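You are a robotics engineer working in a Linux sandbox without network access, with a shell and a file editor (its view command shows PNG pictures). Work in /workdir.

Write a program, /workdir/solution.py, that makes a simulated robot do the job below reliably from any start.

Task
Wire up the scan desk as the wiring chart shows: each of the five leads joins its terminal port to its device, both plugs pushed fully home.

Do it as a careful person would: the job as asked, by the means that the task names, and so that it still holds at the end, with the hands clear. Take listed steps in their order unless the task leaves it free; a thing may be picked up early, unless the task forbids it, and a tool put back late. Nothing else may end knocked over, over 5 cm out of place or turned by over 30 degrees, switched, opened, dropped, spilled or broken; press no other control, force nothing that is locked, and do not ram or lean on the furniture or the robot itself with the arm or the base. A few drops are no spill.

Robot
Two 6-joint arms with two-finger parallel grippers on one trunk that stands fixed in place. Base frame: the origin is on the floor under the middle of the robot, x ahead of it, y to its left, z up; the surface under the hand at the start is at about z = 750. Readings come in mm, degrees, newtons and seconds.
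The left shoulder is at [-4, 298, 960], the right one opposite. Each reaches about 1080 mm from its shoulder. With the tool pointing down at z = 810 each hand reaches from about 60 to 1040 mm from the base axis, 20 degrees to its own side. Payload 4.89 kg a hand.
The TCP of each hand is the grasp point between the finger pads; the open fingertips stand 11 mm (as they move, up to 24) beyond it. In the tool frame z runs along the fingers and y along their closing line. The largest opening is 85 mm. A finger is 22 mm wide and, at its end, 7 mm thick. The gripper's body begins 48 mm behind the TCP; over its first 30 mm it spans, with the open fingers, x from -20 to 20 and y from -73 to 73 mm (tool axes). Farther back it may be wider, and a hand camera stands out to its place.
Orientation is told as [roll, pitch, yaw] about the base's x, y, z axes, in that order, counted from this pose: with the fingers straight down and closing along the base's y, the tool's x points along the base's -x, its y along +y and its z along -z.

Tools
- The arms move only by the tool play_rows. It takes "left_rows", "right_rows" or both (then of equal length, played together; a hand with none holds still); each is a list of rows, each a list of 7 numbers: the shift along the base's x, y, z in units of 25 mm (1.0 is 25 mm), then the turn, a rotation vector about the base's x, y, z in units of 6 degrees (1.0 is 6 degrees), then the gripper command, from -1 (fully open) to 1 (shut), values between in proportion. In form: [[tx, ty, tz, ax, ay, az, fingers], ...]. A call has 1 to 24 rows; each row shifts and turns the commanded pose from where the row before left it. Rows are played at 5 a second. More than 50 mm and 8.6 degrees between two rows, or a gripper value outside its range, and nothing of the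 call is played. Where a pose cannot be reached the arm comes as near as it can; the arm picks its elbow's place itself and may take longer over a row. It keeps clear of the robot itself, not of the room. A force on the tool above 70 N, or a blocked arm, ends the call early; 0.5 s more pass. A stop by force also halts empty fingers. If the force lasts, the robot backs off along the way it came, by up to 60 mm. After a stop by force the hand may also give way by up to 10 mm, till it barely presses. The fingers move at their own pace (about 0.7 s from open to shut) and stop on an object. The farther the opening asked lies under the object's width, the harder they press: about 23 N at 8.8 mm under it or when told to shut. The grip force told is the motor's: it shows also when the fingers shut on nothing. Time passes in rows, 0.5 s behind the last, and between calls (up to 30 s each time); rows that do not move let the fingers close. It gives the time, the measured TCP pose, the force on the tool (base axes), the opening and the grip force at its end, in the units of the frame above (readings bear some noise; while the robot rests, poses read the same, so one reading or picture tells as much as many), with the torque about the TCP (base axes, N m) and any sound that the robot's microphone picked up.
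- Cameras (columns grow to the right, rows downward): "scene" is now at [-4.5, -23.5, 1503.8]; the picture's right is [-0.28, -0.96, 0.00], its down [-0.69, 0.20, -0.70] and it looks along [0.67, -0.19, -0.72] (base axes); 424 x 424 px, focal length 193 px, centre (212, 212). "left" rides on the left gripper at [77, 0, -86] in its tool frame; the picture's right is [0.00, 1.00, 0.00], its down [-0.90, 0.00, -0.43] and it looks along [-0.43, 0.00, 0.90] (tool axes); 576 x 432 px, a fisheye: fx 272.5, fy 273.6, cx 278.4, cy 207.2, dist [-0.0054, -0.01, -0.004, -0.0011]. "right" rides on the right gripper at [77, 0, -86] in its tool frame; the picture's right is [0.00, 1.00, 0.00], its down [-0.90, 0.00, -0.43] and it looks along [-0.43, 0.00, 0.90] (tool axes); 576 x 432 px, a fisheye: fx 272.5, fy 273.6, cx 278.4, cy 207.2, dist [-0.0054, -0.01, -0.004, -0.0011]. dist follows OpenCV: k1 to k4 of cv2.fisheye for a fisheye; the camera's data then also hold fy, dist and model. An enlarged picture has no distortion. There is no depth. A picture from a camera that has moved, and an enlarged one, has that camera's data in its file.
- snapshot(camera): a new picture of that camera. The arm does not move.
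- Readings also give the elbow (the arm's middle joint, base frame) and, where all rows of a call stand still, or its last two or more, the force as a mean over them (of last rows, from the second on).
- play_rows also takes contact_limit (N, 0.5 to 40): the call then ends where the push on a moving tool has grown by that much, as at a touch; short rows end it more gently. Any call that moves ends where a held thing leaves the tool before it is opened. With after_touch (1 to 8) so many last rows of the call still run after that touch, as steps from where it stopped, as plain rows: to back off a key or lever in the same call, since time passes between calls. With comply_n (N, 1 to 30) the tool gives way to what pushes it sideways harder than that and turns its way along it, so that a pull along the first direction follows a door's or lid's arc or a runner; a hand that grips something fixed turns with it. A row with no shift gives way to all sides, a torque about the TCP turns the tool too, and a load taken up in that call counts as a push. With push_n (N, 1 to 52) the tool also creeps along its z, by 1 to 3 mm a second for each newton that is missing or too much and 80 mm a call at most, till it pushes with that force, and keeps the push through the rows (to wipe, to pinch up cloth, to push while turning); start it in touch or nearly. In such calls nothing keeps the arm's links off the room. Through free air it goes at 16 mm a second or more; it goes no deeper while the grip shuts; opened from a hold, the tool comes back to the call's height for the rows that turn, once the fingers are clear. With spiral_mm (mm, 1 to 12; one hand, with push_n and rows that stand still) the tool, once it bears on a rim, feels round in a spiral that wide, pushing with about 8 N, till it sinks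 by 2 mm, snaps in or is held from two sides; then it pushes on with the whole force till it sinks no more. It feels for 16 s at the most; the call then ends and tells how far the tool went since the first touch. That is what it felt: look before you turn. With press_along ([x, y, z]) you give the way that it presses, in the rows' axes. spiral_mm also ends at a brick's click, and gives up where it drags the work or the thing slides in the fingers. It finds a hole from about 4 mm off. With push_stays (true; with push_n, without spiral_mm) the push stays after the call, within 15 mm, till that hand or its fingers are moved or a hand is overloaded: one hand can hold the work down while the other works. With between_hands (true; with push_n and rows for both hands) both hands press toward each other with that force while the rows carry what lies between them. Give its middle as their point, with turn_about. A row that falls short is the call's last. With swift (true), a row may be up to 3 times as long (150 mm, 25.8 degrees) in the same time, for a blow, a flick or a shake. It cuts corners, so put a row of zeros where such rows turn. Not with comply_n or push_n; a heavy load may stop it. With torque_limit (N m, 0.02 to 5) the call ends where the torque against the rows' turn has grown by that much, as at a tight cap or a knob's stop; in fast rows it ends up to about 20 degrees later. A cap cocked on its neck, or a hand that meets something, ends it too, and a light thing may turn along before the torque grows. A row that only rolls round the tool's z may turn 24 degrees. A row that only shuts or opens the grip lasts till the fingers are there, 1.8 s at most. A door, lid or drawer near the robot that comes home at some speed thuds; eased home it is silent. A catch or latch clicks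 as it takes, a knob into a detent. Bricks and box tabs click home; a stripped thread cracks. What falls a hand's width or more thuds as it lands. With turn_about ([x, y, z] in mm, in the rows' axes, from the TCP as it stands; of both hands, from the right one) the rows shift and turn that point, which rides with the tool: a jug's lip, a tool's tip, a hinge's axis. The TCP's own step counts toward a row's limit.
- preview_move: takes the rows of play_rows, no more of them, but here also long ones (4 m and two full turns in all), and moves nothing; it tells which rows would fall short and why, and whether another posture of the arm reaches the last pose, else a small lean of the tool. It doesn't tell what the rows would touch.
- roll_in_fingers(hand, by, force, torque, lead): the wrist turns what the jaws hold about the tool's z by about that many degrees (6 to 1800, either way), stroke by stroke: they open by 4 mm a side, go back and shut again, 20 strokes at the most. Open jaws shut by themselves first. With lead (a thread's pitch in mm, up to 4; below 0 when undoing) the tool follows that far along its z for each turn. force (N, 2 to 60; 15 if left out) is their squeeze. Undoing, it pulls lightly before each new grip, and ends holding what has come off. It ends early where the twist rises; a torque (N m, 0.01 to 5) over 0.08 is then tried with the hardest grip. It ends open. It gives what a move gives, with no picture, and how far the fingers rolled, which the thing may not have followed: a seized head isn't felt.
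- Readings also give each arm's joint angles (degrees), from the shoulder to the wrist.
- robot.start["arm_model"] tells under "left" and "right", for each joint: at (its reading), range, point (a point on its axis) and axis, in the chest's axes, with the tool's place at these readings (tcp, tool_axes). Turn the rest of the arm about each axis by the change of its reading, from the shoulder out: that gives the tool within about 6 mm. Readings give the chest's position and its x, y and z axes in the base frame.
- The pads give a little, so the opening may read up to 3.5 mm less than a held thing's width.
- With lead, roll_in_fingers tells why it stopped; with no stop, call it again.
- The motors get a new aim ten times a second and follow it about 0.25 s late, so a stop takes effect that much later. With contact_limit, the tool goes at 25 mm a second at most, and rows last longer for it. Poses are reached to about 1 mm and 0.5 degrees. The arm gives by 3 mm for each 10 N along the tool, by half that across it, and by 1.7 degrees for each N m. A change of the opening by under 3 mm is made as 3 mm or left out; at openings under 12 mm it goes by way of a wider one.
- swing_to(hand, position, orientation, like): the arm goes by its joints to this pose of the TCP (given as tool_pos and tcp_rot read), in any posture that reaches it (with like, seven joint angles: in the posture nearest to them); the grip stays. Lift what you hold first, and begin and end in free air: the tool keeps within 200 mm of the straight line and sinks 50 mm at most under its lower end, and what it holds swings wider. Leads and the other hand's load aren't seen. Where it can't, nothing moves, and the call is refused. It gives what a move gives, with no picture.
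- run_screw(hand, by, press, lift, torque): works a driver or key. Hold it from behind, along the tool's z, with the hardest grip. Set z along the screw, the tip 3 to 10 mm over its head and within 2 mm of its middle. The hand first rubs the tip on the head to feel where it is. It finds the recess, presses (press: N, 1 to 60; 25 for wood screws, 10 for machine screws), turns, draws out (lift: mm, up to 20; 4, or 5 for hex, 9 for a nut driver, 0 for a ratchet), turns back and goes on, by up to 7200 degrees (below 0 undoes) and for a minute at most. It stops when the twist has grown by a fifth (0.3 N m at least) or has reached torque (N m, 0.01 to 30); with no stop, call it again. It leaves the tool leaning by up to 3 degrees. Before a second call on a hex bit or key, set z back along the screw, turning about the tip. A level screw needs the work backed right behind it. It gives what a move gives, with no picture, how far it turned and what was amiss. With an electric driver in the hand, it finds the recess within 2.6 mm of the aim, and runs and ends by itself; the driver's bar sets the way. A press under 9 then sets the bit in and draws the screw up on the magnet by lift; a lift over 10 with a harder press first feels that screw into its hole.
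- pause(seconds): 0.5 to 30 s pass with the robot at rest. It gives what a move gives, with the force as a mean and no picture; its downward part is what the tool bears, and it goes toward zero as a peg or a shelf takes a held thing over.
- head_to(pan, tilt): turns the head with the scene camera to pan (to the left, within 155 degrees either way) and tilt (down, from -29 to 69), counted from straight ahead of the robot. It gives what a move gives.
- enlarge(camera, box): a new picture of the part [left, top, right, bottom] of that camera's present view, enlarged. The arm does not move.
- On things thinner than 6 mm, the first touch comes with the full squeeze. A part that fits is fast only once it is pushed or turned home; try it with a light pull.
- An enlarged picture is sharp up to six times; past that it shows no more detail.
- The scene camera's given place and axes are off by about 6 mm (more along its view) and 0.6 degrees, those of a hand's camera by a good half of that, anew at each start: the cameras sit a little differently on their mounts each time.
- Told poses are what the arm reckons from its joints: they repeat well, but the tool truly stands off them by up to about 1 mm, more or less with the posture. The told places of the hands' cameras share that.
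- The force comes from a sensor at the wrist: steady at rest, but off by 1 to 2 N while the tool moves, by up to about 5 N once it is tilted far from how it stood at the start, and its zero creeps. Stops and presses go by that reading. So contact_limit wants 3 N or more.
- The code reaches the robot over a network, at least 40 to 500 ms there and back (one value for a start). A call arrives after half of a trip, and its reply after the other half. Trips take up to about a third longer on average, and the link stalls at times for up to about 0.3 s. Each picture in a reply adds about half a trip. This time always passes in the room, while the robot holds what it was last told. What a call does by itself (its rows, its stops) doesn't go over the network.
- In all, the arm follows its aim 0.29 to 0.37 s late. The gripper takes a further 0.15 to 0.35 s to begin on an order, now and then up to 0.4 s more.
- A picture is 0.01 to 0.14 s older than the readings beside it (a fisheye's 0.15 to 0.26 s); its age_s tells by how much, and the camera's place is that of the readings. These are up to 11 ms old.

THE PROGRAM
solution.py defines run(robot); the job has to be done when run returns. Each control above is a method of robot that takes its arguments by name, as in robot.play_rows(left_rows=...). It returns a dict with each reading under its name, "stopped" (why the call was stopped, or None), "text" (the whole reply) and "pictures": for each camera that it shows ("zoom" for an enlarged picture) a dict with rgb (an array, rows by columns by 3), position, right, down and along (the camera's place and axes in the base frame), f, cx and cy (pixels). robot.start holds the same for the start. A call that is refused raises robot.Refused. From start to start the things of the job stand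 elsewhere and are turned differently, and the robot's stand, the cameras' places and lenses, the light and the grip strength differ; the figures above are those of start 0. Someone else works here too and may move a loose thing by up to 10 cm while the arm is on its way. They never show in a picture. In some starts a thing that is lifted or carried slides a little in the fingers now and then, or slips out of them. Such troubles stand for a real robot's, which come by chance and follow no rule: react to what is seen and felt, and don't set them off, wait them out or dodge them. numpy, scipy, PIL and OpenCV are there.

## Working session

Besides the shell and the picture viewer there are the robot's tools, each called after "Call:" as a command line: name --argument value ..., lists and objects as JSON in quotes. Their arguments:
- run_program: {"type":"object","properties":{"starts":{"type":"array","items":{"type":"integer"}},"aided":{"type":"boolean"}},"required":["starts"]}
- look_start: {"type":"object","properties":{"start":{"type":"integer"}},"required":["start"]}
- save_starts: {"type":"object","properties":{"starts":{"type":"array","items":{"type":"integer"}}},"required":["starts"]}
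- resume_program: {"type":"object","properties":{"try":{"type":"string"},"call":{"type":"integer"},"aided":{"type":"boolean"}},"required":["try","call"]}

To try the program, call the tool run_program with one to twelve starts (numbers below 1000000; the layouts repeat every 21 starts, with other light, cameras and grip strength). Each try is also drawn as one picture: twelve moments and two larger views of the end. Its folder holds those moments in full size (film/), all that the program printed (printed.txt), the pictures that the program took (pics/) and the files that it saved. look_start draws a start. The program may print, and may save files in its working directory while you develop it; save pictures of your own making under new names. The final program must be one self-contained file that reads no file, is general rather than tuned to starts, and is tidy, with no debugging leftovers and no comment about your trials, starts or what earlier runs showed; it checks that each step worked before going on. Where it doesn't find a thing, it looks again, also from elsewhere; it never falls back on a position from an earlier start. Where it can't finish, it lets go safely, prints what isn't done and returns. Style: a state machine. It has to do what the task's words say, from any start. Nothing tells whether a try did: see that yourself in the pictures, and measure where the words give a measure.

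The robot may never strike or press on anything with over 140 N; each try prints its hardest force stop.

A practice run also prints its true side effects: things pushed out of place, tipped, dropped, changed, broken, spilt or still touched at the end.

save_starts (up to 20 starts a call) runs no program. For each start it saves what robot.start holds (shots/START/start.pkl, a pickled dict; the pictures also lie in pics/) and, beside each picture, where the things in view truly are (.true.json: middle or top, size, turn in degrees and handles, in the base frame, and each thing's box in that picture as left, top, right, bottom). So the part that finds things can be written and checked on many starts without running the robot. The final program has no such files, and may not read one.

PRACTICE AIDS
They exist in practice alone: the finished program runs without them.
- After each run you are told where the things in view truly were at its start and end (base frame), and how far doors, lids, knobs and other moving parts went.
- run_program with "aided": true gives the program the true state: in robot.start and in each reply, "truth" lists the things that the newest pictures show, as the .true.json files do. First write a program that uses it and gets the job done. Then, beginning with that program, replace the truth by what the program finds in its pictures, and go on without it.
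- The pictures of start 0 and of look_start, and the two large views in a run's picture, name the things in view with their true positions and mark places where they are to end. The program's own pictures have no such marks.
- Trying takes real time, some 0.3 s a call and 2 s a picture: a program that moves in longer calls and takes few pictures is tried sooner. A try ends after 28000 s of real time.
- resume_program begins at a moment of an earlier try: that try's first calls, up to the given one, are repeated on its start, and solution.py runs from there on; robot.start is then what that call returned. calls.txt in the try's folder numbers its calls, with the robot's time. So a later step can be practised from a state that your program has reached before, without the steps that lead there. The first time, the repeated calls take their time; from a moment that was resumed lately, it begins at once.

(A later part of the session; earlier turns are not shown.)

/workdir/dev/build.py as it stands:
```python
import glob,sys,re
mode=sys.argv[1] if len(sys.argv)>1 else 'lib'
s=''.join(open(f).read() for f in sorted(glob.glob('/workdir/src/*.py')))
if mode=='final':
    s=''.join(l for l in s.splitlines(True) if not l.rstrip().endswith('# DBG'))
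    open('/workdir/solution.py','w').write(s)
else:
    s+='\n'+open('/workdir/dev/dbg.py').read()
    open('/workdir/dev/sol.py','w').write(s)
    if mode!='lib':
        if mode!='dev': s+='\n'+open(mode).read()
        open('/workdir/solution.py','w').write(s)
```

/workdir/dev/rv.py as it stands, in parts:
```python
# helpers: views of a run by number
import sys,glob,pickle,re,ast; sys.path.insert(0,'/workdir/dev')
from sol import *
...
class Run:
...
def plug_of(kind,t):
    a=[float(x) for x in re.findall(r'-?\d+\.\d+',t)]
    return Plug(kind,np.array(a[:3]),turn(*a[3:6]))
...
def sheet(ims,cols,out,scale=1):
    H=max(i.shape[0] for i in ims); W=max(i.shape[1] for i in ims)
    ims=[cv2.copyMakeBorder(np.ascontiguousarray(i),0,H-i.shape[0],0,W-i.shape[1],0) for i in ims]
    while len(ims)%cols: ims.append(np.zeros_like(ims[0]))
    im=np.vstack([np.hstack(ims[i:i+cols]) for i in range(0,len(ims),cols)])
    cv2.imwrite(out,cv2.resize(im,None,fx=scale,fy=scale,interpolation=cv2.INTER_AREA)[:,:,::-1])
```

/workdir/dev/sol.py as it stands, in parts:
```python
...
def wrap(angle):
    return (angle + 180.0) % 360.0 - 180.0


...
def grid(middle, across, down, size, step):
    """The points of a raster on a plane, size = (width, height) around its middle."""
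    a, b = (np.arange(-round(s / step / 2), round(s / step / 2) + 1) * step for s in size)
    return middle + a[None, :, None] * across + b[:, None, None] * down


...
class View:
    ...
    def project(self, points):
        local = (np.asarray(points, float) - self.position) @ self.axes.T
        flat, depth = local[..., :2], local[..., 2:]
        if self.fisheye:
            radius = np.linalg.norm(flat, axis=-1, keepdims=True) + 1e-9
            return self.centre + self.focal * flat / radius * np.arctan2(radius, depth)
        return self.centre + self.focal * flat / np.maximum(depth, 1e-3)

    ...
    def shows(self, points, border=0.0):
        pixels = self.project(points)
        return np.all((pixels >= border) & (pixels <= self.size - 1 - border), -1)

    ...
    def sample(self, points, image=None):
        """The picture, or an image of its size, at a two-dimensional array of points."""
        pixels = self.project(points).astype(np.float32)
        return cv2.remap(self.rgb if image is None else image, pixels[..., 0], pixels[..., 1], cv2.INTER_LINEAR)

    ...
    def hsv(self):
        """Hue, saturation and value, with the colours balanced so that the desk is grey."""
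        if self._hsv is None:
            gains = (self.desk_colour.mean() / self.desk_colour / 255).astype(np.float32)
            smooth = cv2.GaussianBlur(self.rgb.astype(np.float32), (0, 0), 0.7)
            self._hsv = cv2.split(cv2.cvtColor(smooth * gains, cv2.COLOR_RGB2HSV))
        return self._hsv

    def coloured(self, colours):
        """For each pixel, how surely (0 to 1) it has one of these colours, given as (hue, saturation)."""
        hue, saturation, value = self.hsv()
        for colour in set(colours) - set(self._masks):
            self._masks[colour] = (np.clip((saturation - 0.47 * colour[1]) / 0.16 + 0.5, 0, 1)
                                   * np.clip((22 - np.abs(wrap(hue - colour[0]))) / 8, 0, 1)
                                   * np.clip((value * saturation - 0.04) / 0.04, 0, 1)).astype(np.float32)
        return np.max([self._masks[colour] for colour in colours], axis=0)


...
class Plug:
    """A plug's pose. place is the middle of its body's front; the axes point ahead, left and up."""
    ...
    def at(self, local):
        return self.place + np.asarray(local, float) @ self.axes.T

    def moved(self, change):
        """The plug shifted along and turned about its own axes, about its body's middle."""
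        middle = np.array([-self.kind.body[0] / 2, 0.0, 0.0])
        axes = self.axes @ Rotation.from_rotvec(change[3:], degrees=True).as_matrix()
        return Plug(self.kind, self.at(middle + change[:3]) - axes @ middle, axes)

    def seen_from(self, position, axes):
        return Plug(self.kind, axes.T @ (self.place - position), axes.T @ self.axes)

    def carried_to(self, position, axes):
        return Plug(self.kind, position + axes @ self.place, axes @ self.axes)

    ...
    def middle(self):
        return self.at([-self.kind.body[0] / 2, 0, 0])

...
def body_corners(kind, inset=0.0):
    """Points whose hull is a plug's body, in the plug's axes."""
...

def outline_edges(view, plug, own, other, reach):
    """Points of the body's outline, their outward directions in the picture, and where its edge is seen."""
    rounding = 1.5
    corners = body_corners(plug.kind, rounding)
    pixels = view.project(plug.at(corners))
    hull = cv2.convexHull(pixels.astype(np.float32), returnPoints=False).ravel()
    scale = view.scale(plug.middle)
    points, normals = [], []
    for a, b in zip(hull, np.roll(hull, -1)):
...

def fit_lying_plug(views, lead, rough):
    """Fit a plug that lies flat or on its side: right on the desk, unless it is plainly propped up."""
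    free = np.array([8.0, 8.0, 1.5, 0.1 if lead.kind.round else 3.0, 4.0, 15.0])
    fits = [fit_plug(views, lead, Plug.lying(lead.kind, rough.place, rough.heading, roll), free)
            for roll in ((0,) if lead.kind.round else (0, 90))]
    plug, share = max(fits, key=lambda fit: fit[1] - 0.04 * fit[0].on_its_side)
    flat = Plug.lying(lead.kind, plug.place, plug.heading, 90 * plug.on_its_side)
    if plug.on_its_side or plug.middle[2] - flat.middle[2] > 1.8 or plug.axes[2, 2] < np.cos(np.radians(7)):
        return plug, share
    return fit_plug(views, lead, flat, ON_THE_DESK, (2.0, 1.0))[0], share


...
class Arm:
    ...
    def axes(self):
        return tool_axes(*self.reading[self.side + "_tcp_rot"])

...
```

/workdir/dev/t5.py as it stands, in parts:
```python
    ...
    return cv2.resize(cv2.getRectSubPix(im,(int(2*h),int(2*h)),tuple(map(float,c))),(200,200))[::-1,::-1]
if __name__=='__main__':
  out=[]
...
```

View /tmp/o.png

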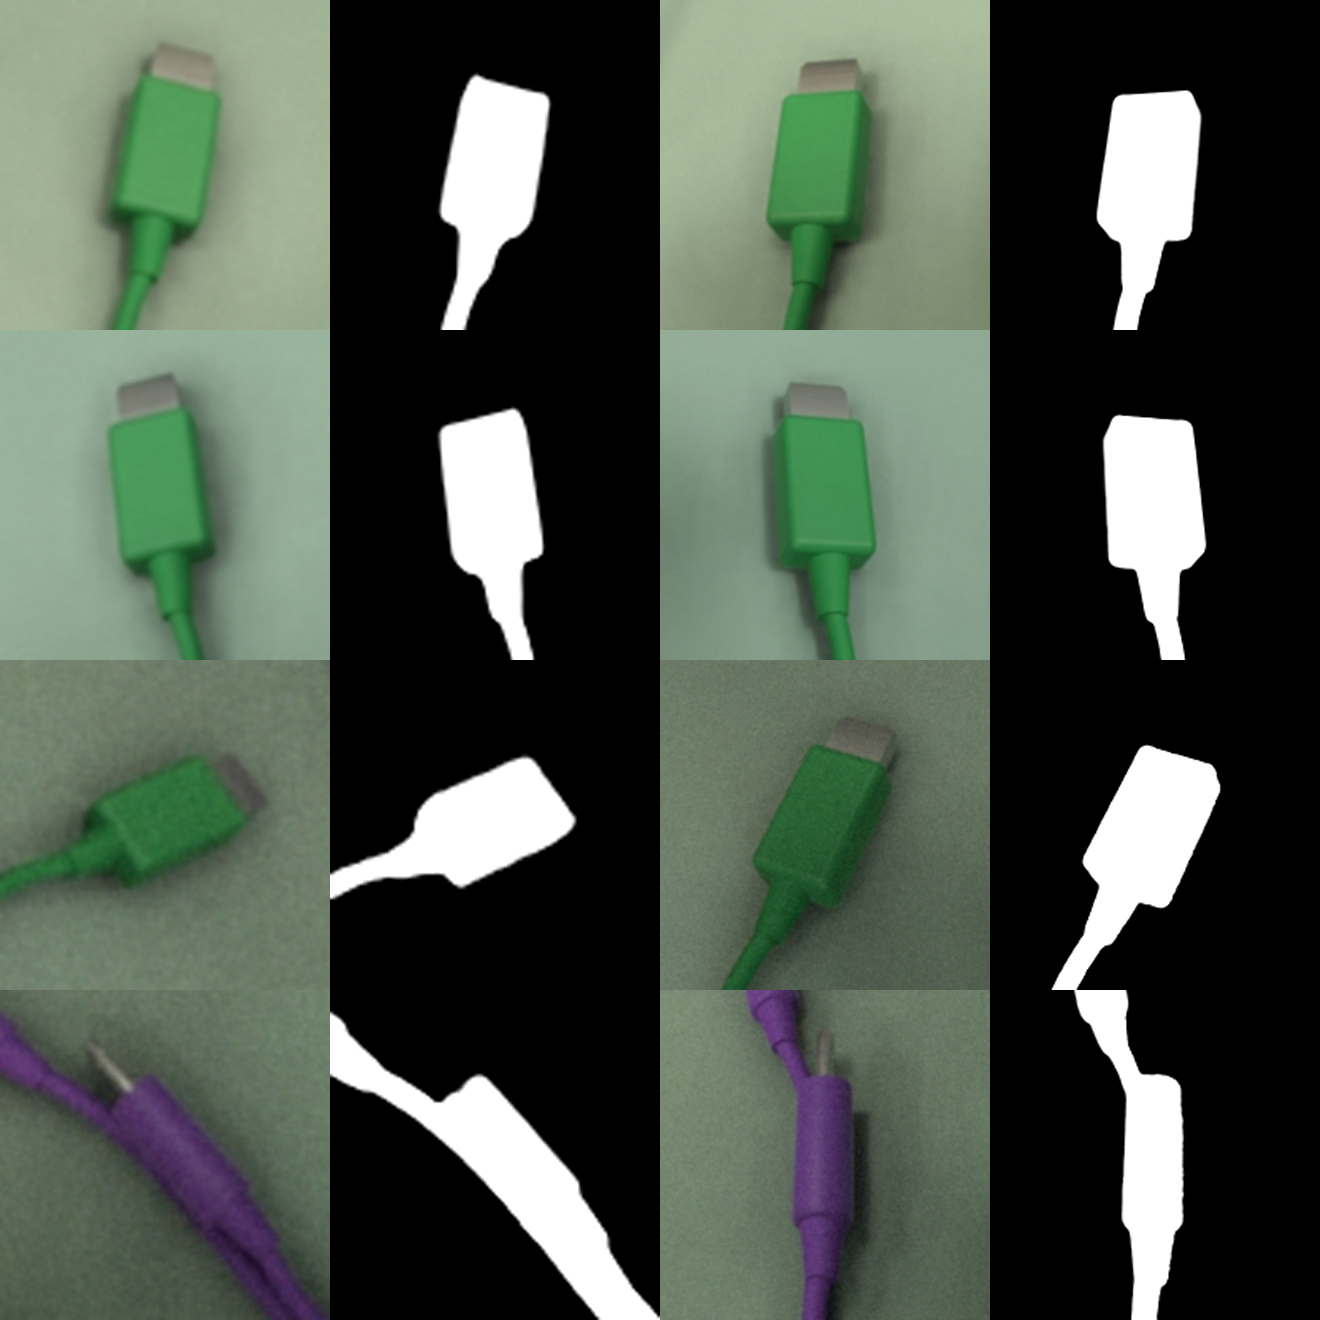

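```bash
cd /workdir && cat > dev/ef.py <<'EOF'
# evaluate lying and in-hand fits on recorded views
import sys; sys.path.insert(0,'/workdir/dev')
from rv import *
import sol
ROW={'blue':0,'green':1,'red':2,'yellow':3,'purple':4}
def lying(runs):
    for d in runs:
        r=Run(d)
        for i,l in enumerate(r.log):
            if l.startswith('   fit') and 'truth' in r.log[i+1]:
                t=r.log[i+1]; row=ROW[t.split()[1]]; ft=ast.literal_eval(t[t.rindex('['):]); lead=r.lead(row); n=int(l.split()[1])
                if ft[0]==750 and ft[1]-ft[0]<=lead.kind.body[2]+0.1 and float(l.split()[-1])>0.5:
                    yield d,r,n,lead,plug_of(lead.kind,l.split('(')[1]),float(t.split('hd')[1].split()[0])
def eval_lying(runs):
    res={}
    for d,r,n,lead,p,hd in lying(runs):
        g=Plug.lying(lead.kind,p.place+[1.5,-1,0],p.heading+3)
        q,sh=sol.fit_plug([r.view(n-1),r.view(n)],lead,g,np.array([8.0, 8.0, 1.5, 0.1 if lead.kind.round else 3.0, 4.0, 15.0]))
        e=Rotation.from_matrix(q.axes).as_euler('xyz',degrees=True)
        res.setdefault(lead.row,[]).append([q.middle[2]-g.middle[2],e[0],e[1],wrap(e[2]-hd),sh])
    for k in sorted(res): a=np.array(res[k]); print(k,len(a),'dz,roll,pitch,yaw,share mean',a.mean(0),'sd',a.std(0),'max',np.abs(a).max(0))
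def helds(runs):
    for d in runs:
        r=Run(d)
        for i,l in enumerate(r.log):
            if l.startswith('== take'): k=0; first=None
            if l.startswith('   held') and 'truth' in r.log[i+1]:
                t=r.log[i+1]; lead=r.lead(ROW[t.split()[1]]); n=int(l.split()[1]); k+=1
                g=plug_of(lead.kind,l.split('guess')[1]); p=plug_of(lead.kind,l.split('fit')[1])
                true=(p.nose+p.tail)/2-np.array(t.split('[')[1].split(']')[0].split(),float)
                if k==1: first=(n,g,true)
                if k==3: yield d,r,lead,first,(n,true,p)
if __name__=='__main__':
    R=['014_start0','014_start1','014_start3','014_start5']
    eval_lying(R)
EOF
python dev/build.py lib; python dev/ef.py
python - <<'EOF'
def between(f,a,b,new):
    s=open(f).read(); i=s.index(a); j=s.index(b,i) if b else len(s); open(f,'w').write(s[:i]+new+s[j:])
f='/workdir/src/40_plugs.py'
between(f,'def outline_edges','def fit_lying_plug','''def outline_edges(view, lead, plug, reach):
    """Points of the body's outline, their outward directions in the picture, and where its edge is seen.

    The edge is where the lead's colour falls off most steeply. Also gives the share of the outline that is on it.
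    """
    rounding = 1.5
    corners = body_corners(plug.kind, rounding)
    pixels = view.project(plug.at(corners))
    hull = cv2.convexHull(pixels.astype(np.float32), returnPoints=False).ravel()
    scale = view.scale(plug.middle)
    points, normals = [], []
    for a, b in zip(hull, np.roll(hull, -1)):
        side = pixels[b] - pixels[a]
        length = np.linalg.norm(side)
        count = int(length * scale / 0.8 + 0.6)
        for share in (np.arange(count) + 0.5) / max(count, 1):
            points.append(corners[a] + share * (corners[b] - corners[a]))
            normals.append(np.array([side[1], -side[0]]) / length)
    points, normals = np.array(points), np.array(normals)
    steps = np.arange(-reach - 0.7, reach + 0.75, 0.1)
    scales = ((plug.at(points) - view.position) @ view.axes[2] / view.focal[0])[:, None]
    lines = (view.project(plug.at(points))[:, None] + normals[:, None] * ((steps + rounding) / scales)[..., None])
    own, other, tint = (cv2.remap(image, *lines.astype(np.float32).transpose(2, 0, 1), cv2.INTER_LINEAR) for image in (
        view.coloured([lead.colour]), view.coloured(lead.other_colours), view.tint(lead.colour)))
    steps = steps[7:-7]
    is_edge = (own[:, :-14] > 0.5) & (tint[:, 14:] < 0.55 * tint[:, :-14])
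    fall = np.where(is_edge, (tint[:, 5:-9] - tint[:, 9:-5]) * (1 - 0.5 * np.abs(steps) / reach), 0)
    offset = steps[np.argmax(fall, axis=1)]
    edges = view.project(plug.at(points)) + normals * offset[:, None] / scales
    open_view = (other.max(axis=1) < 0.5) & view.shows(plug.at(points), 4)
    seen = (fall.max(axis=1) > 0) & open_view
    share = np.sum(seen & (np.abs(offset) < 0.6)) / max(open_view.sum(), 0.5 * len(points))
    return points[seen], normals[seen] * scales[seen], edges[seen], share


def fit_plug(views, lead, guess, spread, reaches=(5.0, 3.0, 1.5, 1.0)):
    """The pose near a guess whose outline fits the views, and the share of the outline that does.

    spread tells how far off the guess may be, along and about the plug's own axes.
    """
    change = np.zeros(6)
    for reach in reaches:
        edges = [outline_edges(view, lead, guess.moved(change), reach) for view in views]

        def residuals(values):
            plug = guess.moved(values)
            misses = np.concatenate([np.sum((view.project(plug.at(points)) - seen) * normals, axis=1)
                                     for view, (points, normals, seen, _) in zip(views, edges)]) / (reach / 5)
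            return np.concatenate([0.5 * np.sign(misses) * np.sqrt(np.log1p(misses ** 2)), values / spread])

        change = least_squares(residuals, change, x_scale=np.minimum(spread, 2), max_nfev=12).x
    plug = guess.moved(change)
    return plug, float(np.mean([outline_edges(view, lead, plug, 1.0)[3] for view in views]))


''')
f='/workdir/src/20_view.py'
between(f,'    def coloured(self','    def coloured(self','''    def tint(self, colour):
        """How much of a colour each pixel has; unlike saturation, this is weak in shadows and reflections."""
        hue, saturation, value = self.hsv()
        return saturation * value * np.cos(np.radians(hue - colour[0]))

''')
EOF
python dev/build.py lib; echo new; python dev/ef.py
```

```text
1 7 dz,roll,pitch,yaw,share mean [0.75 1.86 0.11 0.09 0.87] sd [0.7  1.54 0.44 0.28 0.02] max [1.38 4.23 0.86 0.44 0.89]
2 10 dz,roll,pitch,yaw,share mean [-0.35 -0.59  0.87  0.06  0.74] sd [1.04 4.45 1.3  0.46 0.07] max [1.62 7.95 3.12 1.12 0.83]
3 10 dz,roll,pitch,yaw,share mean [0.58 0.64 0.01 0.11 0.84] sd [0.63 2.73 0.7  0.5  0.06] max [1.38 7.2  1.08 0.8  0.9 ]
4 10 dz,roll,pitch,yaw,share mean [ 0.56 -0.02  0.4   0.4   0.78] sd [0.86 1.07 1.06 0.34 0.04] max [1.92 1.67 3.01 1.1  0.83]
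5 10 dz,roll,pitch,yaw,share mean [ 0.53  0.   -0.1   0.35  0.91] sd [0.34 0.01 0.21 0.26 0.01] max [1.06 0.01 0.43 0.74 0.92]
new
1 7 dz,roll,pitch,yaw,share mean [0.54 0.04 1.23 0.13 0.89] sd [0.68 1.07 0.66 0.31 0.  ] max [1.31 1.91 2.65 0.63 0.9 ]
2 10 dz,roll,pitch,yaw,share mean [-0.09  0.4   1.17  0.1   0.88] sd [1.02 0.96 0.87 0.3  0.04] max [1.5  1.58 3.   0.49 0.9 ]
3 10 dz,roll,pitch,yaw,share mean [0.49 0.26 1.17 0.31 0.89] sd [0.7  1.21 0.42 0.45 0.01] max [1.15 2.09 1.89 1.04 0.9 ]
4 10 dz,roll,pitch,yaw,share mean [ 0.27 -0.27  0.74  0.38  0.87] sd [0.72 0.4  0.72 0.41 0.02] max [1.55 1.02 1.73 0.9  0.89]
5 10 dz,roll,pitch,yaw,share mean [ 0.4  -0.01  0.48  0.37  0.93] sd [0.25 0.01 0.32 0.26 0.  ] max [0.79 0.03 1.   0.87 0.94]
```

```bash
cd /workdir && cat > /tmp/a.py <<'EOF'
import sys; sys.path.insert(0,'/workdir/dev')
from ef import *
R=['014_start0','014_start1','014_start3','014_start5']
for D in R:
    out=[]
    for d,r,n,lead,p,hd in lying([D]):
        g=Plug.lying(lead.kind,p.place+[1.5,-1,0],p.heading+3)
        q,sh=sol.fit_plug([r.view(n-1),r.view(n)],lead,g,np.array([8.0, 8.0, 1.5, 0.1,.1, 15.0]))
        out.append((round(q.place[1]),round(q.middle[2]-g.middle[2],1)))
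    print(D,*['%d:%.1f'%o for o in sorted(out)]); print('  ',[l[l.index(' z '):] for l in r.log if l.startswith('mounts')])
for d,r,lead,(n,g,true),(m,true2,p2) in helds(R):
    v,w=r.view(n),r.view(m)
    yaw=g.heading
    a,sa=fit_plug([v],lead,g,np.array([3,1.5,.05,.1,.1,.1]))
    b,sb=fit_plug([v],lead,a,np.array([4,1,4,.1,8,.1]))
    def tool(v,p): return p.seen_from(v.position,v.tool)
    g2=tool(v,b).carried_to(w.position,w.tool)
    c,sc=fit_plug([w],lead,g2,np.array([4,1,4,.1,8,.1]))
    cen=lambda p:(p.nose+p.tail)/2
    pit=lambda p:-np.degrees(np.arcsin(p.axes[2,0]))
    print(d[-1],lead.row,n,'tight-prior',((a.middle-g.middle)@g.axes)[:2],'%.2f'%sa,'err',cen(a)-true,'| loose-tight',((b.middle-a.middle)@g.axes)[[0,2]],'%.1f'%pit(b),'| slip',(c.middle-g2.middle),'%.1f %.2f'%(pit(c)-pit(g2),sc),'err',cen(tool(v,a).carried_to(w.position,w.tool))-true2)
EOF
python /tmp/a.py | sed 's/  */ /g'
```

```text
014_start0 -576:0.4 -576:0.7 -503:0.2 -502:0.6 -404:1.2 -402:0.5 -218:0.2 -86:1.0 -85:0.3 -64:0.8 -20:-0.8 15:-0.6 58:-1.3
 [' z [792.9 792.8 792.8 792.8 792.8 792.9 792.9 792.8 792.9 792.8]']
014_start1 -679:0.5 -615:0.3 -614:0.8 -568:1.5 -512:0.4 -510:-0.6 -446:0.4 -287:0.9 -234:0.8 -219:0.8 -219:1.1 -142:1.2 -78:1.3 30:1.4 94:-1.0
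 [' z [793.9 793.7 793.6 793.7 793.7 793.8 793.8 793.7 793.8 793.9]']
014_start3 -612:0.1 -539:-0.1 -373:-1.0 -307:-0.3 -228:0.2 -187:-0.6 -159:-1.0 -58:0.1 4:1.0 69:-1.5
 [' z [792.3 792.2 792.3 792.4 792.4 792.1 792.2 792.1 792.3 792.1]']
014_start5 -481:0.4 -433:0.1 -400:0.1 -257:1.0 -238:1.1 -128:0.9 -67:0.6 -30:-0.8 -1:-0.2
 [' z [793.8 793.8 793.7 793.8 793.7 793.8 793.8 793.6 793.7 793.6]']
0 1 26 tight-prior [0.16 1.14] 0.78 err [ 0.45 0.9 -0.01] | loose-tight [ 3.3 -2.38] -0.8 | slip [ 1.05 -0.09 -0.51] -1.0 0.80 err [ 0.35 0.57 -0.28]
0 3 31 tight-prior [0.76 1.16] 0.87 err [ 0.63 0.2 -0.01] | loose-tight [ 3.99 -2.91] -1.7 | slip [ 1.4 0.32 -0.98] -1.3 0.87 err [0.4 1.48 0.02]
0 2 43 tight-prior [2.27 0.29] 0.89 err [ 2.45 1.66 -1.52] | loose-tight [ 1.69 -1.28] -1.3 | slip [ 0.51 -0.01 -0.81] -3.8 0.89 err [ 2.12 0.62 -0.78]
0 1 48 tight-prior [-0.05 0.35] 0.82 err [-0.01 0.87 -0. ] | loose-tight [ 1.01 -0.7 ] -0.0 | slip [ 1.59 -0.04 -1.1 ] -1.2 0.86 err [ 0.5 0.28 -0.41]
0 2 56 tight-prior [0.69 0.45] 0.88 err [ 0.2 0.41 -0.01] | loose-tight [ 4.83 -3.4 ] -2.1 | slip [ 1.24 -0.03 -0.85] -1.1 0.82 err [ 0.44 0.84 -0.05]
0 5 61 tight-prior [1.32 0.91] 0.78 err [0.37 0.85 0.5 ] | loose-tight [-0.27 0.2 ] -0.0 | slip [ 2.45 0.02 -1.54] -1.0 0.63 err [-0.22 0.84 -0.62]
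0 5 72 tight-prior [0.81 1.57] 0.74 err [-0.22 1.32 -0.5 ] | loose-tight [ 0.9 -0.22] 1.3 | slip [-0.91 -0.14 -0.26] -3.0 0.59 err [-0.47 1.42 0.03]
0 5 77 tight-prior [0.08 1.1 ] 0.60 err [-1.37 2.12 -0.5 ] | loose-tight [-0.19 0.1 ] -2.5 | slip [0.19 0.16 1.22] -1.9 0.45 err [-1.93 1.09 -0.13]
0 5 82 tight-prior [0.99 1.17] 0.78 err [ 0.07 0.8 -0.4 ] | loose-tight [-0.01 0.02] 0.1 | slip [ 1.75 -0.14 -1.35] -1.2 0.56 err [-0.1 1.34 -0.13]
0 4 87 tight-prior [-1.65 1.34] 0.64 err [-3.74 -1.07 1.4 ] | loose-tight [ 4.01 -2.05] 2.8 | slip [ 2.14 0.42 -1.72] -1.4 0.78 err [-3.32 0.51 1.86]
0 4 98 tight-prior [-0.25 1.26] 0.71 err [-1.32 0.32 -0.5 ] | loose-tight [ 2.91 -1.54] 1.3 | slip [ 1.82 0.12 -1.36] -1.4 0.77 err [-1.12 1.15 -0.37]
1 1 27 tight-prior [-0.62 -0.41] 0.79 err [ 0.64 0.28 -0.01] | loose-tight [ 2.06 -1.53] -0.7 | slip [ 0.82 0.09 -0.42] -0.5 0.86 err [0.54 0.01 0.03]
1 1 32 tight-prior [ 1.06 -0.7 ] 0.79 err [ 0.57 0.9 -0. ] | loose-tight [ 2.13 -1.52] -0.7 | slip [ 2.01 -0.14 -1.27] -1.5 0.90 err [0.51 0.2 0.08]
1 4 37 tight-prior [-0.09 0.08] 0.63 err [ 0.6 1.02 -0.5 ] | loose-tight [ 3.95 -2.3 ] 0.1 | slip [ 1.04 0.12 -0.98] -0.8 0.77 err [ 0.18 0.96 -0.22]
1 4 48 tight-prior [ 0.53 -0.37] 0.68 err [ 0.71 1.4 -0.5 ] | loose-tight [ 4.26 -2.61] -0.7 | slip [ 1.84 -0.1 -1.36] -1.4 0.85 err [ 0.38 0.91 -0.19]
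1 3 53 tight-prior [ 1.05 -0.63] 0.72 err [ 0.95 0.54 -0. ] | loose-tight [ 4.62 -3.22] -2.2 | slip [ 0.33 -0.03 -0.26] -0.4 0.75 err [ 0.71 1.34 -0.18]
1 2 63 tight-prior [1.42 0.21] 0.90 err [ 1.32 -0.29 -0.01] | loose-tight [ 4.94 -3.32] -2.0 | slip [ 0.85 -0.05 -0.78] -1.0 0.90 err [ 1.16 0.05 -0.07]
1 5 68 tight-prior [ 0.48 -0.19] 0.73 err [0.74 0.17 0.6 ] | loose-tight [ 0.45 -0.39] -0.7 | slip [ 0.57 0.09 -0.58] -1.4 0.55 err [0.78 0.86 0.19]
1 5 73 tight-prior [ 1.09 -0.45] 0.79 err [0.73 0.95 0.6 ] | loose-tight [ 1.18 -0.96] -1.4 | slip [ 2.57 -0.01 -1.69] -1.6 0.62 err [0.12 0. 0.29]
1 3 81 tight-prior [ 1.15 -0.68] 0.85 err [ 1.47 0.91 -0. ] | loose-tight [ 2.99 -2.06] -2.0 | slip [ 1.63 -0.21 -1.06] -1.3 0.89 err [0.84 0.12 0.02]
1 2 86 tight-prior [ 1.27 -0.4 ] 0.86 err [ 0.92 0.4 -0.01] | loose-tight [ 5.4 -3.66] -2.9 | slip [ 0.63 -0.26 -0.39] -0.8 0.86 err [ 1.52 1.17 -0. ]
1 4 93 tight-prior [ 0.68 -0.25] 0.81 err [ 1.17 0.75 -0.51] | loose-tight [ 1.55 -0.84] 0.6 | slip [ 0.34 -0.18 -0.07] -0.1 0.74 err [ 1.72 0.99 -0.49]
1 5 98 tight-prior [1.21 0.04] 0.76 err [1.23 0.67 0.5 ] | loose-tight [ 2.09 -1.23] -0.4 | slip [ 1.01 -0.03 -0.43] -0.7 0.61 err [ 0.56 0.86 -0.54]
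1 3 106 tight-prior [-0.56 -0.55] 0.69 err [-0.16 0.63 0.79] | loose-tight [ 1.42 -1.02] -0.3 | slip [ 2.5 0.1 -1.86] -1.7 0.79 err [-0.87 0.24 1.02]
1 4 114 tight-prior [ 0.46 -0.78] 0.71 err [ 0.02 0.55 -0.5 ] | loose-tight [ 2.29 -1.16] 1.0 | slip [ 1.13 -0.13 -1.01] -0.7 0.79 err [0.81 1.3 0.38]
3 1 26 tight-prior [-0.09 0.15] 0.71 err [-0.75 -1.15 -0. ] | loose-tight [ 3.4 -2.04] 0.9 | slip [ 0.47 -0.09 -0.26] -0.4 0.85 err [-0.93 -1.19 0.18]
3 4 34 tight-prior [ 0.15 -0.15] 0.67 err [-1.43 -0.24 -0.5 ] | loose-tight [ 5.16 -2.94] 0.7 | slip [ 1.23 -0.08 -1.04] -1.1 0.85 err [-1.58 -0.15 -0.04]
3 4 42 tight-prior [-0.07 0.11] 0.66 err [-2.03 -0.02 -0.5 ] | loose-tight [ 5.34 -3.05] 0.3 | slip [ 0.86 -0.18 -0.5 ] -0.6 0.81 err [-2.14 -0.78 -0.63]
3 3 48 tight-prior [-0.08 0.2 ] 0.75 err [ 0.01 -0.63 -0.01] | loose-tight [ 4.41 -2.91] -1.0 | slip [ 0.57 -0.05 -0.43] -0.5 0.79 err [-0.18 -0.4 -0.16]
3 3 59 tight-prior [0.25 0.06] 0.83 err [-0.15 -0.69 -0. ] | loose-tight [ 4.09 -2.6 ] -0.5 | slip [ 1.04 -0.22 -0.66] -0.7 0.85 err [-0.81 -1.27 -0.46]
3 2 67 tight-prior [-0.77 -1.18] 0.77 err [-1.37 -1.34 -0. ] | loose-tight [ 6.32 -4. ] -1.5 | slip [ 0.5 0.07 -0.59] -0.9 0.90 err [-1.69 -1.12 0.35]
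3 2 72 tight-prior [0.5 0.08] 0.77 err [-0.34 -0.73 -0.01] | loose-tight [ 4.5 -2.85] -1.0 | slip [ 2.8 -0.31 -1.66] -1.9 0.90 err [-0.91 -0.52 -0.3 ]
3 1 77 tight-prior [ 1.29 -0.01] 0.83 err [-0.22 -1.11 -0. ] | loose-tight [ 3.02 -1.81] 0.1 | slip [ 0.64 -0.24 -0.36] -0.5 0.86 err [ 0.11 -0.98 0.15]
3 5 85 tight-prior [ 0.34 -0.31] 0.79 err [-1.35 -1.08 -0.5 ] | loose-tight [ 2.91 -1.91] -1.2 | slip [ 0.29 0.05 -0.33] -0.5 0.76 err [-1.29 -1.12 -0.25]
3 5 90 tight-prior [0.79 0.24] 0.66 err [-1.6 -0.85 0.5 ] | loose-tight [ 4.74 -2.79] -0.5 | slip [ 2.03 -0.36 -1.29] -1.5 0.88 err [-1.3 -0.8 0.05]
3 5 118 tight-prior [-1.15 -0.56] 0.66 err [-3.32 -1. 2.29] | loose-tight [ 1. -1.] -3.1 | slip [-5.59 -0.2 -1.68] -3.8 0.67 err [ 5.26 -1.05 0.8 ]
5 1 26 tight-prior [1.52 0.92] 0.88 err [ 2.36 -0.24 -0. ] | loose-tight [ 2.21 -1.57] -1.3 | slip [-0.19 0.08 0.21] 0.2 0.85 err [ 1.9 0.59 -0.22]
5 4 31 tight-prior [1.57 1.3 ] 0.81 err [ 0.83 1.09 -0.5 ] | loose-tight [ 3.59 -2.13] -0.5 | slip [ 0.52 0.02 -0.13] -0.3 0.82 err [ 0.96 0. -0.16]
5 2 42 tight-prior [1.15 0.09] 0.90 err [ 1.54 0.36 -0.01] | loose-tight [ 3.74 -2.75] -2.2 | slip [ 1.56 0.05 -0.99] -1.2 0.88 err [ 1.98 0.02 -0.58]
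5 5 50 tight-prior [1.13 0.79] 0.71 err [0.25 0.67 0.5 ] | loose-tight [ 1.85 -1.28] -1.5 | slip [ 2.52 -0.42 -1.68] -2.2 0.57 err [-0.28 0.8 0.41]
5 1 69 tight-prior [1.41 0.79] 0.86 err [ 1.83 -0.47 -0. ] | loose-tight [ 3.19 -2.21] -1.6 | slip [ 0.21 -0.03 -0.17] -0.0 0.83 err [2.3 0.68 0.63]
5 3 77 tight-prior [1.05 1. ] 0.86 err [ 1.64 0.57 -0. ] | loose-tight [ 2.45 -1.64] -1.3 | slip [ 1.02 -0.23 -0.5 ] -0.8 0.80 err [ 1.97 0.87 -0.4 ]
5 2 85 tight-prior [4. 0.29] 0.67 err [ 1.84 -2.56 -1.06] | loose-tight [ 3.73 -2.56] -0.0 | slip [ 1.28 -0.29 -0.39] -0.8 0.85 err [ 3.1 0.24 -0.2 ]
5 4 90 tight-prior [2.6 0.65] 0.75 err [ 0.67 0.52 -0.5 ] | loose-tight [-0.08 0.31] 1.8 | slip [ 3.16 0.23 -2.11] -2.0 0.87 err [ 0.85 -0.14 0.31]
5 5 101 tight-prior [1.39 1.23] 0.53 err [0.98 1.11 0.5 ] | loose-tight [ 1.73 -0.84] 0.3 | slip [ 2.95 -0.3 -2.34] -3.2 0.70 err [ 0.7 0.12 -0.32]
```

```bash
cd /workdir && cat > /tmp/a.py <<'EOF'
import sys; sys.path.insert(0,'/workdir/dev')
from ef import *
def midline(view,position,axes,width):
    points=grid(position+axes@[11.0,0,12.0],axes[:,1],axes[:,2],(width+18,16),0.1)
    grey=np.log(view.sample(points).astype(np.float32).mean(axis=2)+10)
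    edges=np.sqrt(np.abs(np.gradient(cv2.GaussianBlur(grey,(0,0),1.5).mean(axis=0))))[None].astype(np.float32)
    n=edges.shape[1]
    sc=cv2.matchTemplate(np.pad(edges,((0,0),(40,40)),mode='edge'),edges[:,::-1].copy(),cv2.TM_CCOEFF_NORMED)[0]
    k=np.argmax(sc); return (k-40)*0.05,sc[k],view.sample(points)
ims=[]
for d in ('014_start0','014_start1','014_start3','014_start5'):
    r=Run(d); out=[]
    for i,l in enumerate(r.log):
        if l.startswith('    .'): m=re.search(r' (\w) \d+ p \[(.*?)\].* w (\S+)',l); P=np.array(m[2].split(),float); w=float(m[3]); arm=m[1]
        if l.startswith('== aim'):
            n=int(r.log[i+1].split()[1]) if r.log[i+1].startswith('   held') else None
            if n:
                v=r.view(n); y,s,im=midline(v,P,v.tool,w); last='%s%s:%.2f/%.2f'%(arm,l.split()[2],y,s); keep=im
        if l.startswith('   pressed'): out.append(last); ims.append(cv2.copyMakeBorder(keep,0,4,0,4,0))
    print(d,*out)
sheet(ims[::2],5,'/tmp/o.png',0.8)
EOF
python /tmp/a.py
```

```text
014_start0 r2:1.05/0.90 r4:1.00/0.90 l0:0.30/0.94 l1:0.00/0.93 r3:1.00/0.90 r6:0.80/0.92
014_start1 r2:-0.90/0.87 r1:-1.10/0.94 r5:-1.05/0.94 r7:-0.75/0.87 l0:0.50/0.95 r9:-0.40/0.78 r4:-0.80/0.88 r3:-0.45/0.80 r8:-0.85/0.91 r6:-0.85/0.87 r7:-0.75/0.81 r8:-0.80/0.91
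014_start3 r2:-0.45/0.92 r5:-0.50/0.94 r8:-0.50/0.91 r7:-0.45/0.89 r4:-0.40/0.89 l0:-0.70/0.89 r3:-0.40/0.79 r1:-0.65/0.83 r9:-0.60/0.88 r6:-0.25/0.89
014_start5 r2:0.45/0.90 r8:0.75/0.92 l0:0.30/0.92 r1:0.90/0.83 r4:0.90/0.89 r3:0.90/0.89
```

View /tmp/o.png

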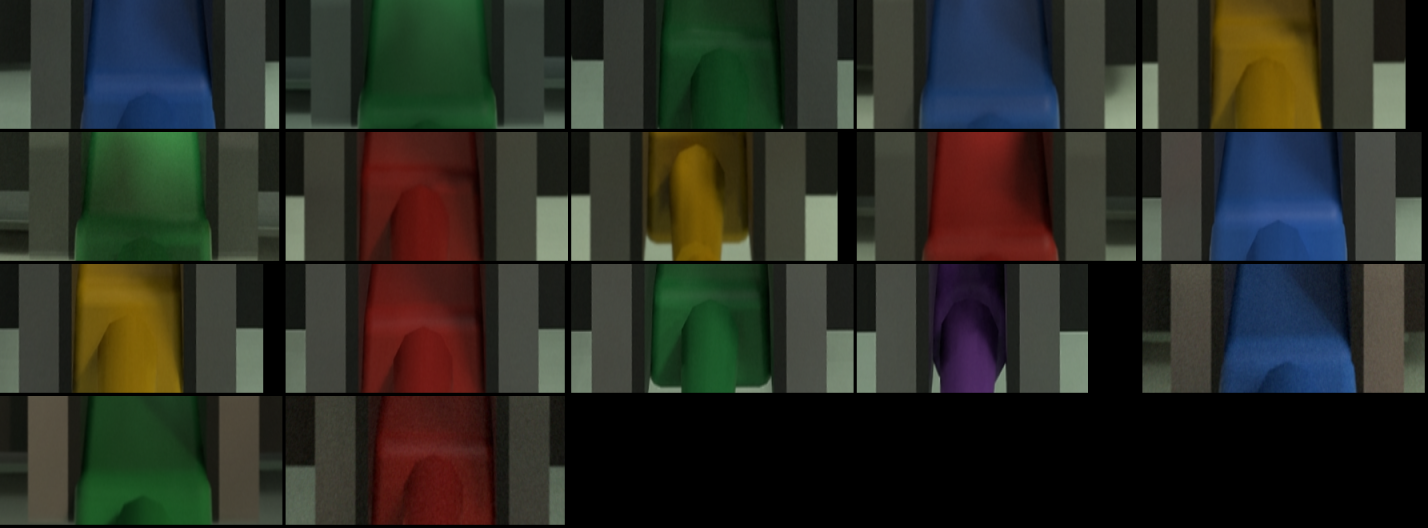

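```bash
cd /workdir && wc -l src/*.py && cat src/10_head.py src/20_view.py
```

```text
   51 src/10_head.py
  112 src/20_view.py
  188 src/30_sockets.py
  303 src/40_plugs.py
  125 src/50_arm.py
  226 src/60_job.py
  341 src/70_work.py
 1346 total
"""Wire up the scan desk: read the wiring chart and push each lead's two plugs into their sockets.

Lengths are in mm, angles in degrees, forces in newtons, all in the robot's base frame.
"""
from dataclasses import dataclass, field

import cv2
import numpy as np
from scipy.optimize import least_squares, linear_sum_assignment
from scipy.spatial.transform import Rotation

X, Y, Z = np.eye(3)
DESK_Z = 750.0
LEAD_COUNT = 5
SOCKET_RISE = 44.0      # of a socket's middle over the desk; a first guess, measured later
LABEL_RISE = 15.0       # of a label's middle over its socket
BEZEL = (26.0, 18.0)
DEVICE_RISE = 155.0     # nothing near the devices' fronts is taller
BOOT = 10.0             # length of the sleeve between a plug and its cable
CABLE = 4.0

FINGER_TIP = 24.3       # beyond the TCP, with the fingers nearly shut
TILT = 20.0             # the hand leans back so far while it holds a plug, to stay clear of the devices
HOLD_BEHIND = 22.2      # the TCP is then so far behind the front of the plug's body
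HOLD_RISE = 27.5        # and so far over its underside

# How far a plug may be from where it is expected: along its own three axes, and about them.
ON_THE_DESK = np.array([2.0, 2.0, 0.05, 0.1, 0.1, 3.0])
IN_THE_FINGERS = np.array([4.0, 1.0, 4.0, 0.1, 8.0, 1.0])
IN_A_SOCKET = np.array([5.0, 1.0, 0.3, 0.5, 1.0, 2.0])


@dataclass(frozen=True)
class Kind:
    """A kind of plug with its socket. Sizes are (length, width, height), the hole's (width, height)."""
    name: str
    body: tuple
    tip: tuple
    hole: tuple
    round: bool = False


KINDS = (Kind("USB", (28.0, 17.0, 10.0), (9.0, 12.0, 4.5), (13.3, 5.8)),
         Kind("LAN", (29.0, 15.0, 13.0), (12.0, 11.7, 8.0), (13.1, 9.2)),
         Kind("audio", (30.0, 11.0, 11.0), (12.0, 3.5, 3.5), (4.8, 4.8), True))


class Trouble(Exception):
    """A step did not work; the text says what was seen or felt."""


# ---------------------------------------------------------------- geometry and pictures

def turn(roll=0.0, pitch=0.0, yaw=0.0):
    return Rotation.from_euler("xyz", [roll, pitch, yaw], degrees=True).as_matrix()


def tool_axes(roll=0.0, pitch=0.0, yaw=0.0):
    return turn(roll, pitch, yaw) @ np.diag([-1.0, 1.0, -1.0])


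def wrap(angle):
    return (angle + 180.0) % 360.0 - 180.0


def heading_of(direction):
    return float(np.degrees(np.arctan2(direction[1], direction[0])))


def grid(middle, across, down, size, step):
    """The points of a raster on a plane, size = (width, height) around its middle."""
    a, b = (np.arange(-round(s / step / 2), round(s / step / 2) + 1) * step for s in size)
    return middle + a[None, :, None] * across + b[:, None, None] * down


def peak(score):
    """The best value of a score map and its place, from the map's middle, to a fraction of a cell."""
    _, best, _, (u, v) = cv2.minMaxLoc(score)
    place = np.array([u, v], float)
    for axis, line in enumerate((score[v, max(u - 1, 0):u + 2], score[max(v - 1, 0):v + 2, u])):
        if len(line) < 3:
            return -1.0, np.zeros(2)
        place[axis] += 0.5 * (line[0] - line[2]) / min(line[0] - 2 * line[1] + line[2], -1e-9)
    return best, place - (np.array(score.shape[::-1]) - 1) / 2


class View:
    """A picture with its camera. A hand camera's told place is corrected by its measured mount."""

    def __init__(self, picture, tool=None):
        self.rgb = picture["rgb"]
        self.told_position = np.array(picture["position"], float)
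        self.told_axes = np.array([picture[key] for key in ("right", "down", "along")], float)
        self.position, self.axes = self.told_position, self.told_axes
        self.focal = np.array([picture["f"], picture.get("fy") or picture["f"]], float)
        self.centre = np.array([picture["cx"], picture["cy"]], float)
        self.fisheye = picture.get("model") == "fisheye"
        self.size = np.array(self.rgb.shape[1::-1])
        self.tool = tool
        self.desk_colour = None
        self._hsv, self._masks = None, {}

    def mounted(self, mount):
        """Apply a mount error: shift (mm) and rotation vector (degrees) in the tool's axes."""
        self.position = self.told_position + self.tool @ mount[:3]
        self.axes = self.told_axes @ Rotation.from_rotvec(self.tool @ mount[3:], degrees=True).as_matrix().T
        return self

    def project(self, points):
        local = (np.asarray(points, float) - self.position) @ self.axes.T
        flat, depth = local[..., :2], local[..., 2:]
        if self.fisheye:
            radius = np.linalg.norm(flat, axis=-1, keepdims=True) + 1e-9
            return self.centre + self.focal * flat / radius * np.arctan2(radius, depth)
        return self.centre + self.focal * flat / np.maximum(depth, 1e-3)

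    def rays(self, pixels):
        flat = (np.asarray(pixels, float) - self.centre) / self.focal
        return np.concatenate([flat, np.ones_like(flat[..., :1])], -1) @ self.axes

    def on_plane(self, pixels, point, normal):
        rays = self.rays(pixels)
        return self.position + rays * (((point - self.position) @ normal) / (rays @ normal))[..., None]

    def shows(self, points, border=0.0):
        pixels = self.project(points)
        return np.all((pixels >= border) & (pixels <= self.size - 1 - border), -1)

    def scale(self, point):
        """Millimetres to a pixel at this point."""
        return float((point - self.position) @ self.axes[2] / self.focal[0])

    def sample(self, points, image=None):
        """The picture, or an image of its size, at a two-dimensional array of points."""
        pixels = self.project(points).astype(np.float32)
        return cv2.remap(self.rgb if image is None else image, pixels[..., 0], pixels[..., 1], cv2.INTER_LINEAR)

    def median_colour(self, points):
        return np.median(self.sample(points)[self.shows(points)], axis=0)

    def hsv(self):
        """Hue, saturation and value, with the colours balanced so that the desk is grey."""
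        if self._hsv is None:
            gains = (self.desk_colour.mean() / self.desk_colour / 255).astype(np.float32)
            smooth = cv2.GaussianBlur(self.rgb.astype(np.float32), (0, 0), 0.7)
            self._hsv = cv2.split(cv2.cvtColor(smooth * gains, cv2.COLOR_RGB2HSV))
        return self._hsv

    def tint(self, colour):
        """How much of a colour each pixel has; unlike saturation, this is weak in shadows and reflections."""
        hue, saturation, value = self.hsv()
        return saturation * value * np.cos(np.radians(hue - colour[0]))

    def coloured(self, colours):
        """For each pixel, how surely (0 to 1) it has one of these colours, given as (hue, saturation)."""
        hue, saturation, value = self.hsv()
        for colour in set(colours) - set(self._masks):
            self._masks[colour] = (np.clip((saturation - 0.47 * colour[1]) / 0.16 + 0.5, 0, 1)
                                   * np.clip((22 - np.abs(wrap(hue - colour[0]))) / 8, 0, 1)
                                   * np.clip((value * saturation - 0.04) / 0.04, 0, 1)).astype(np.float32)
        return np.max([self._masks[colour] for colour in colours], axis=0)
```

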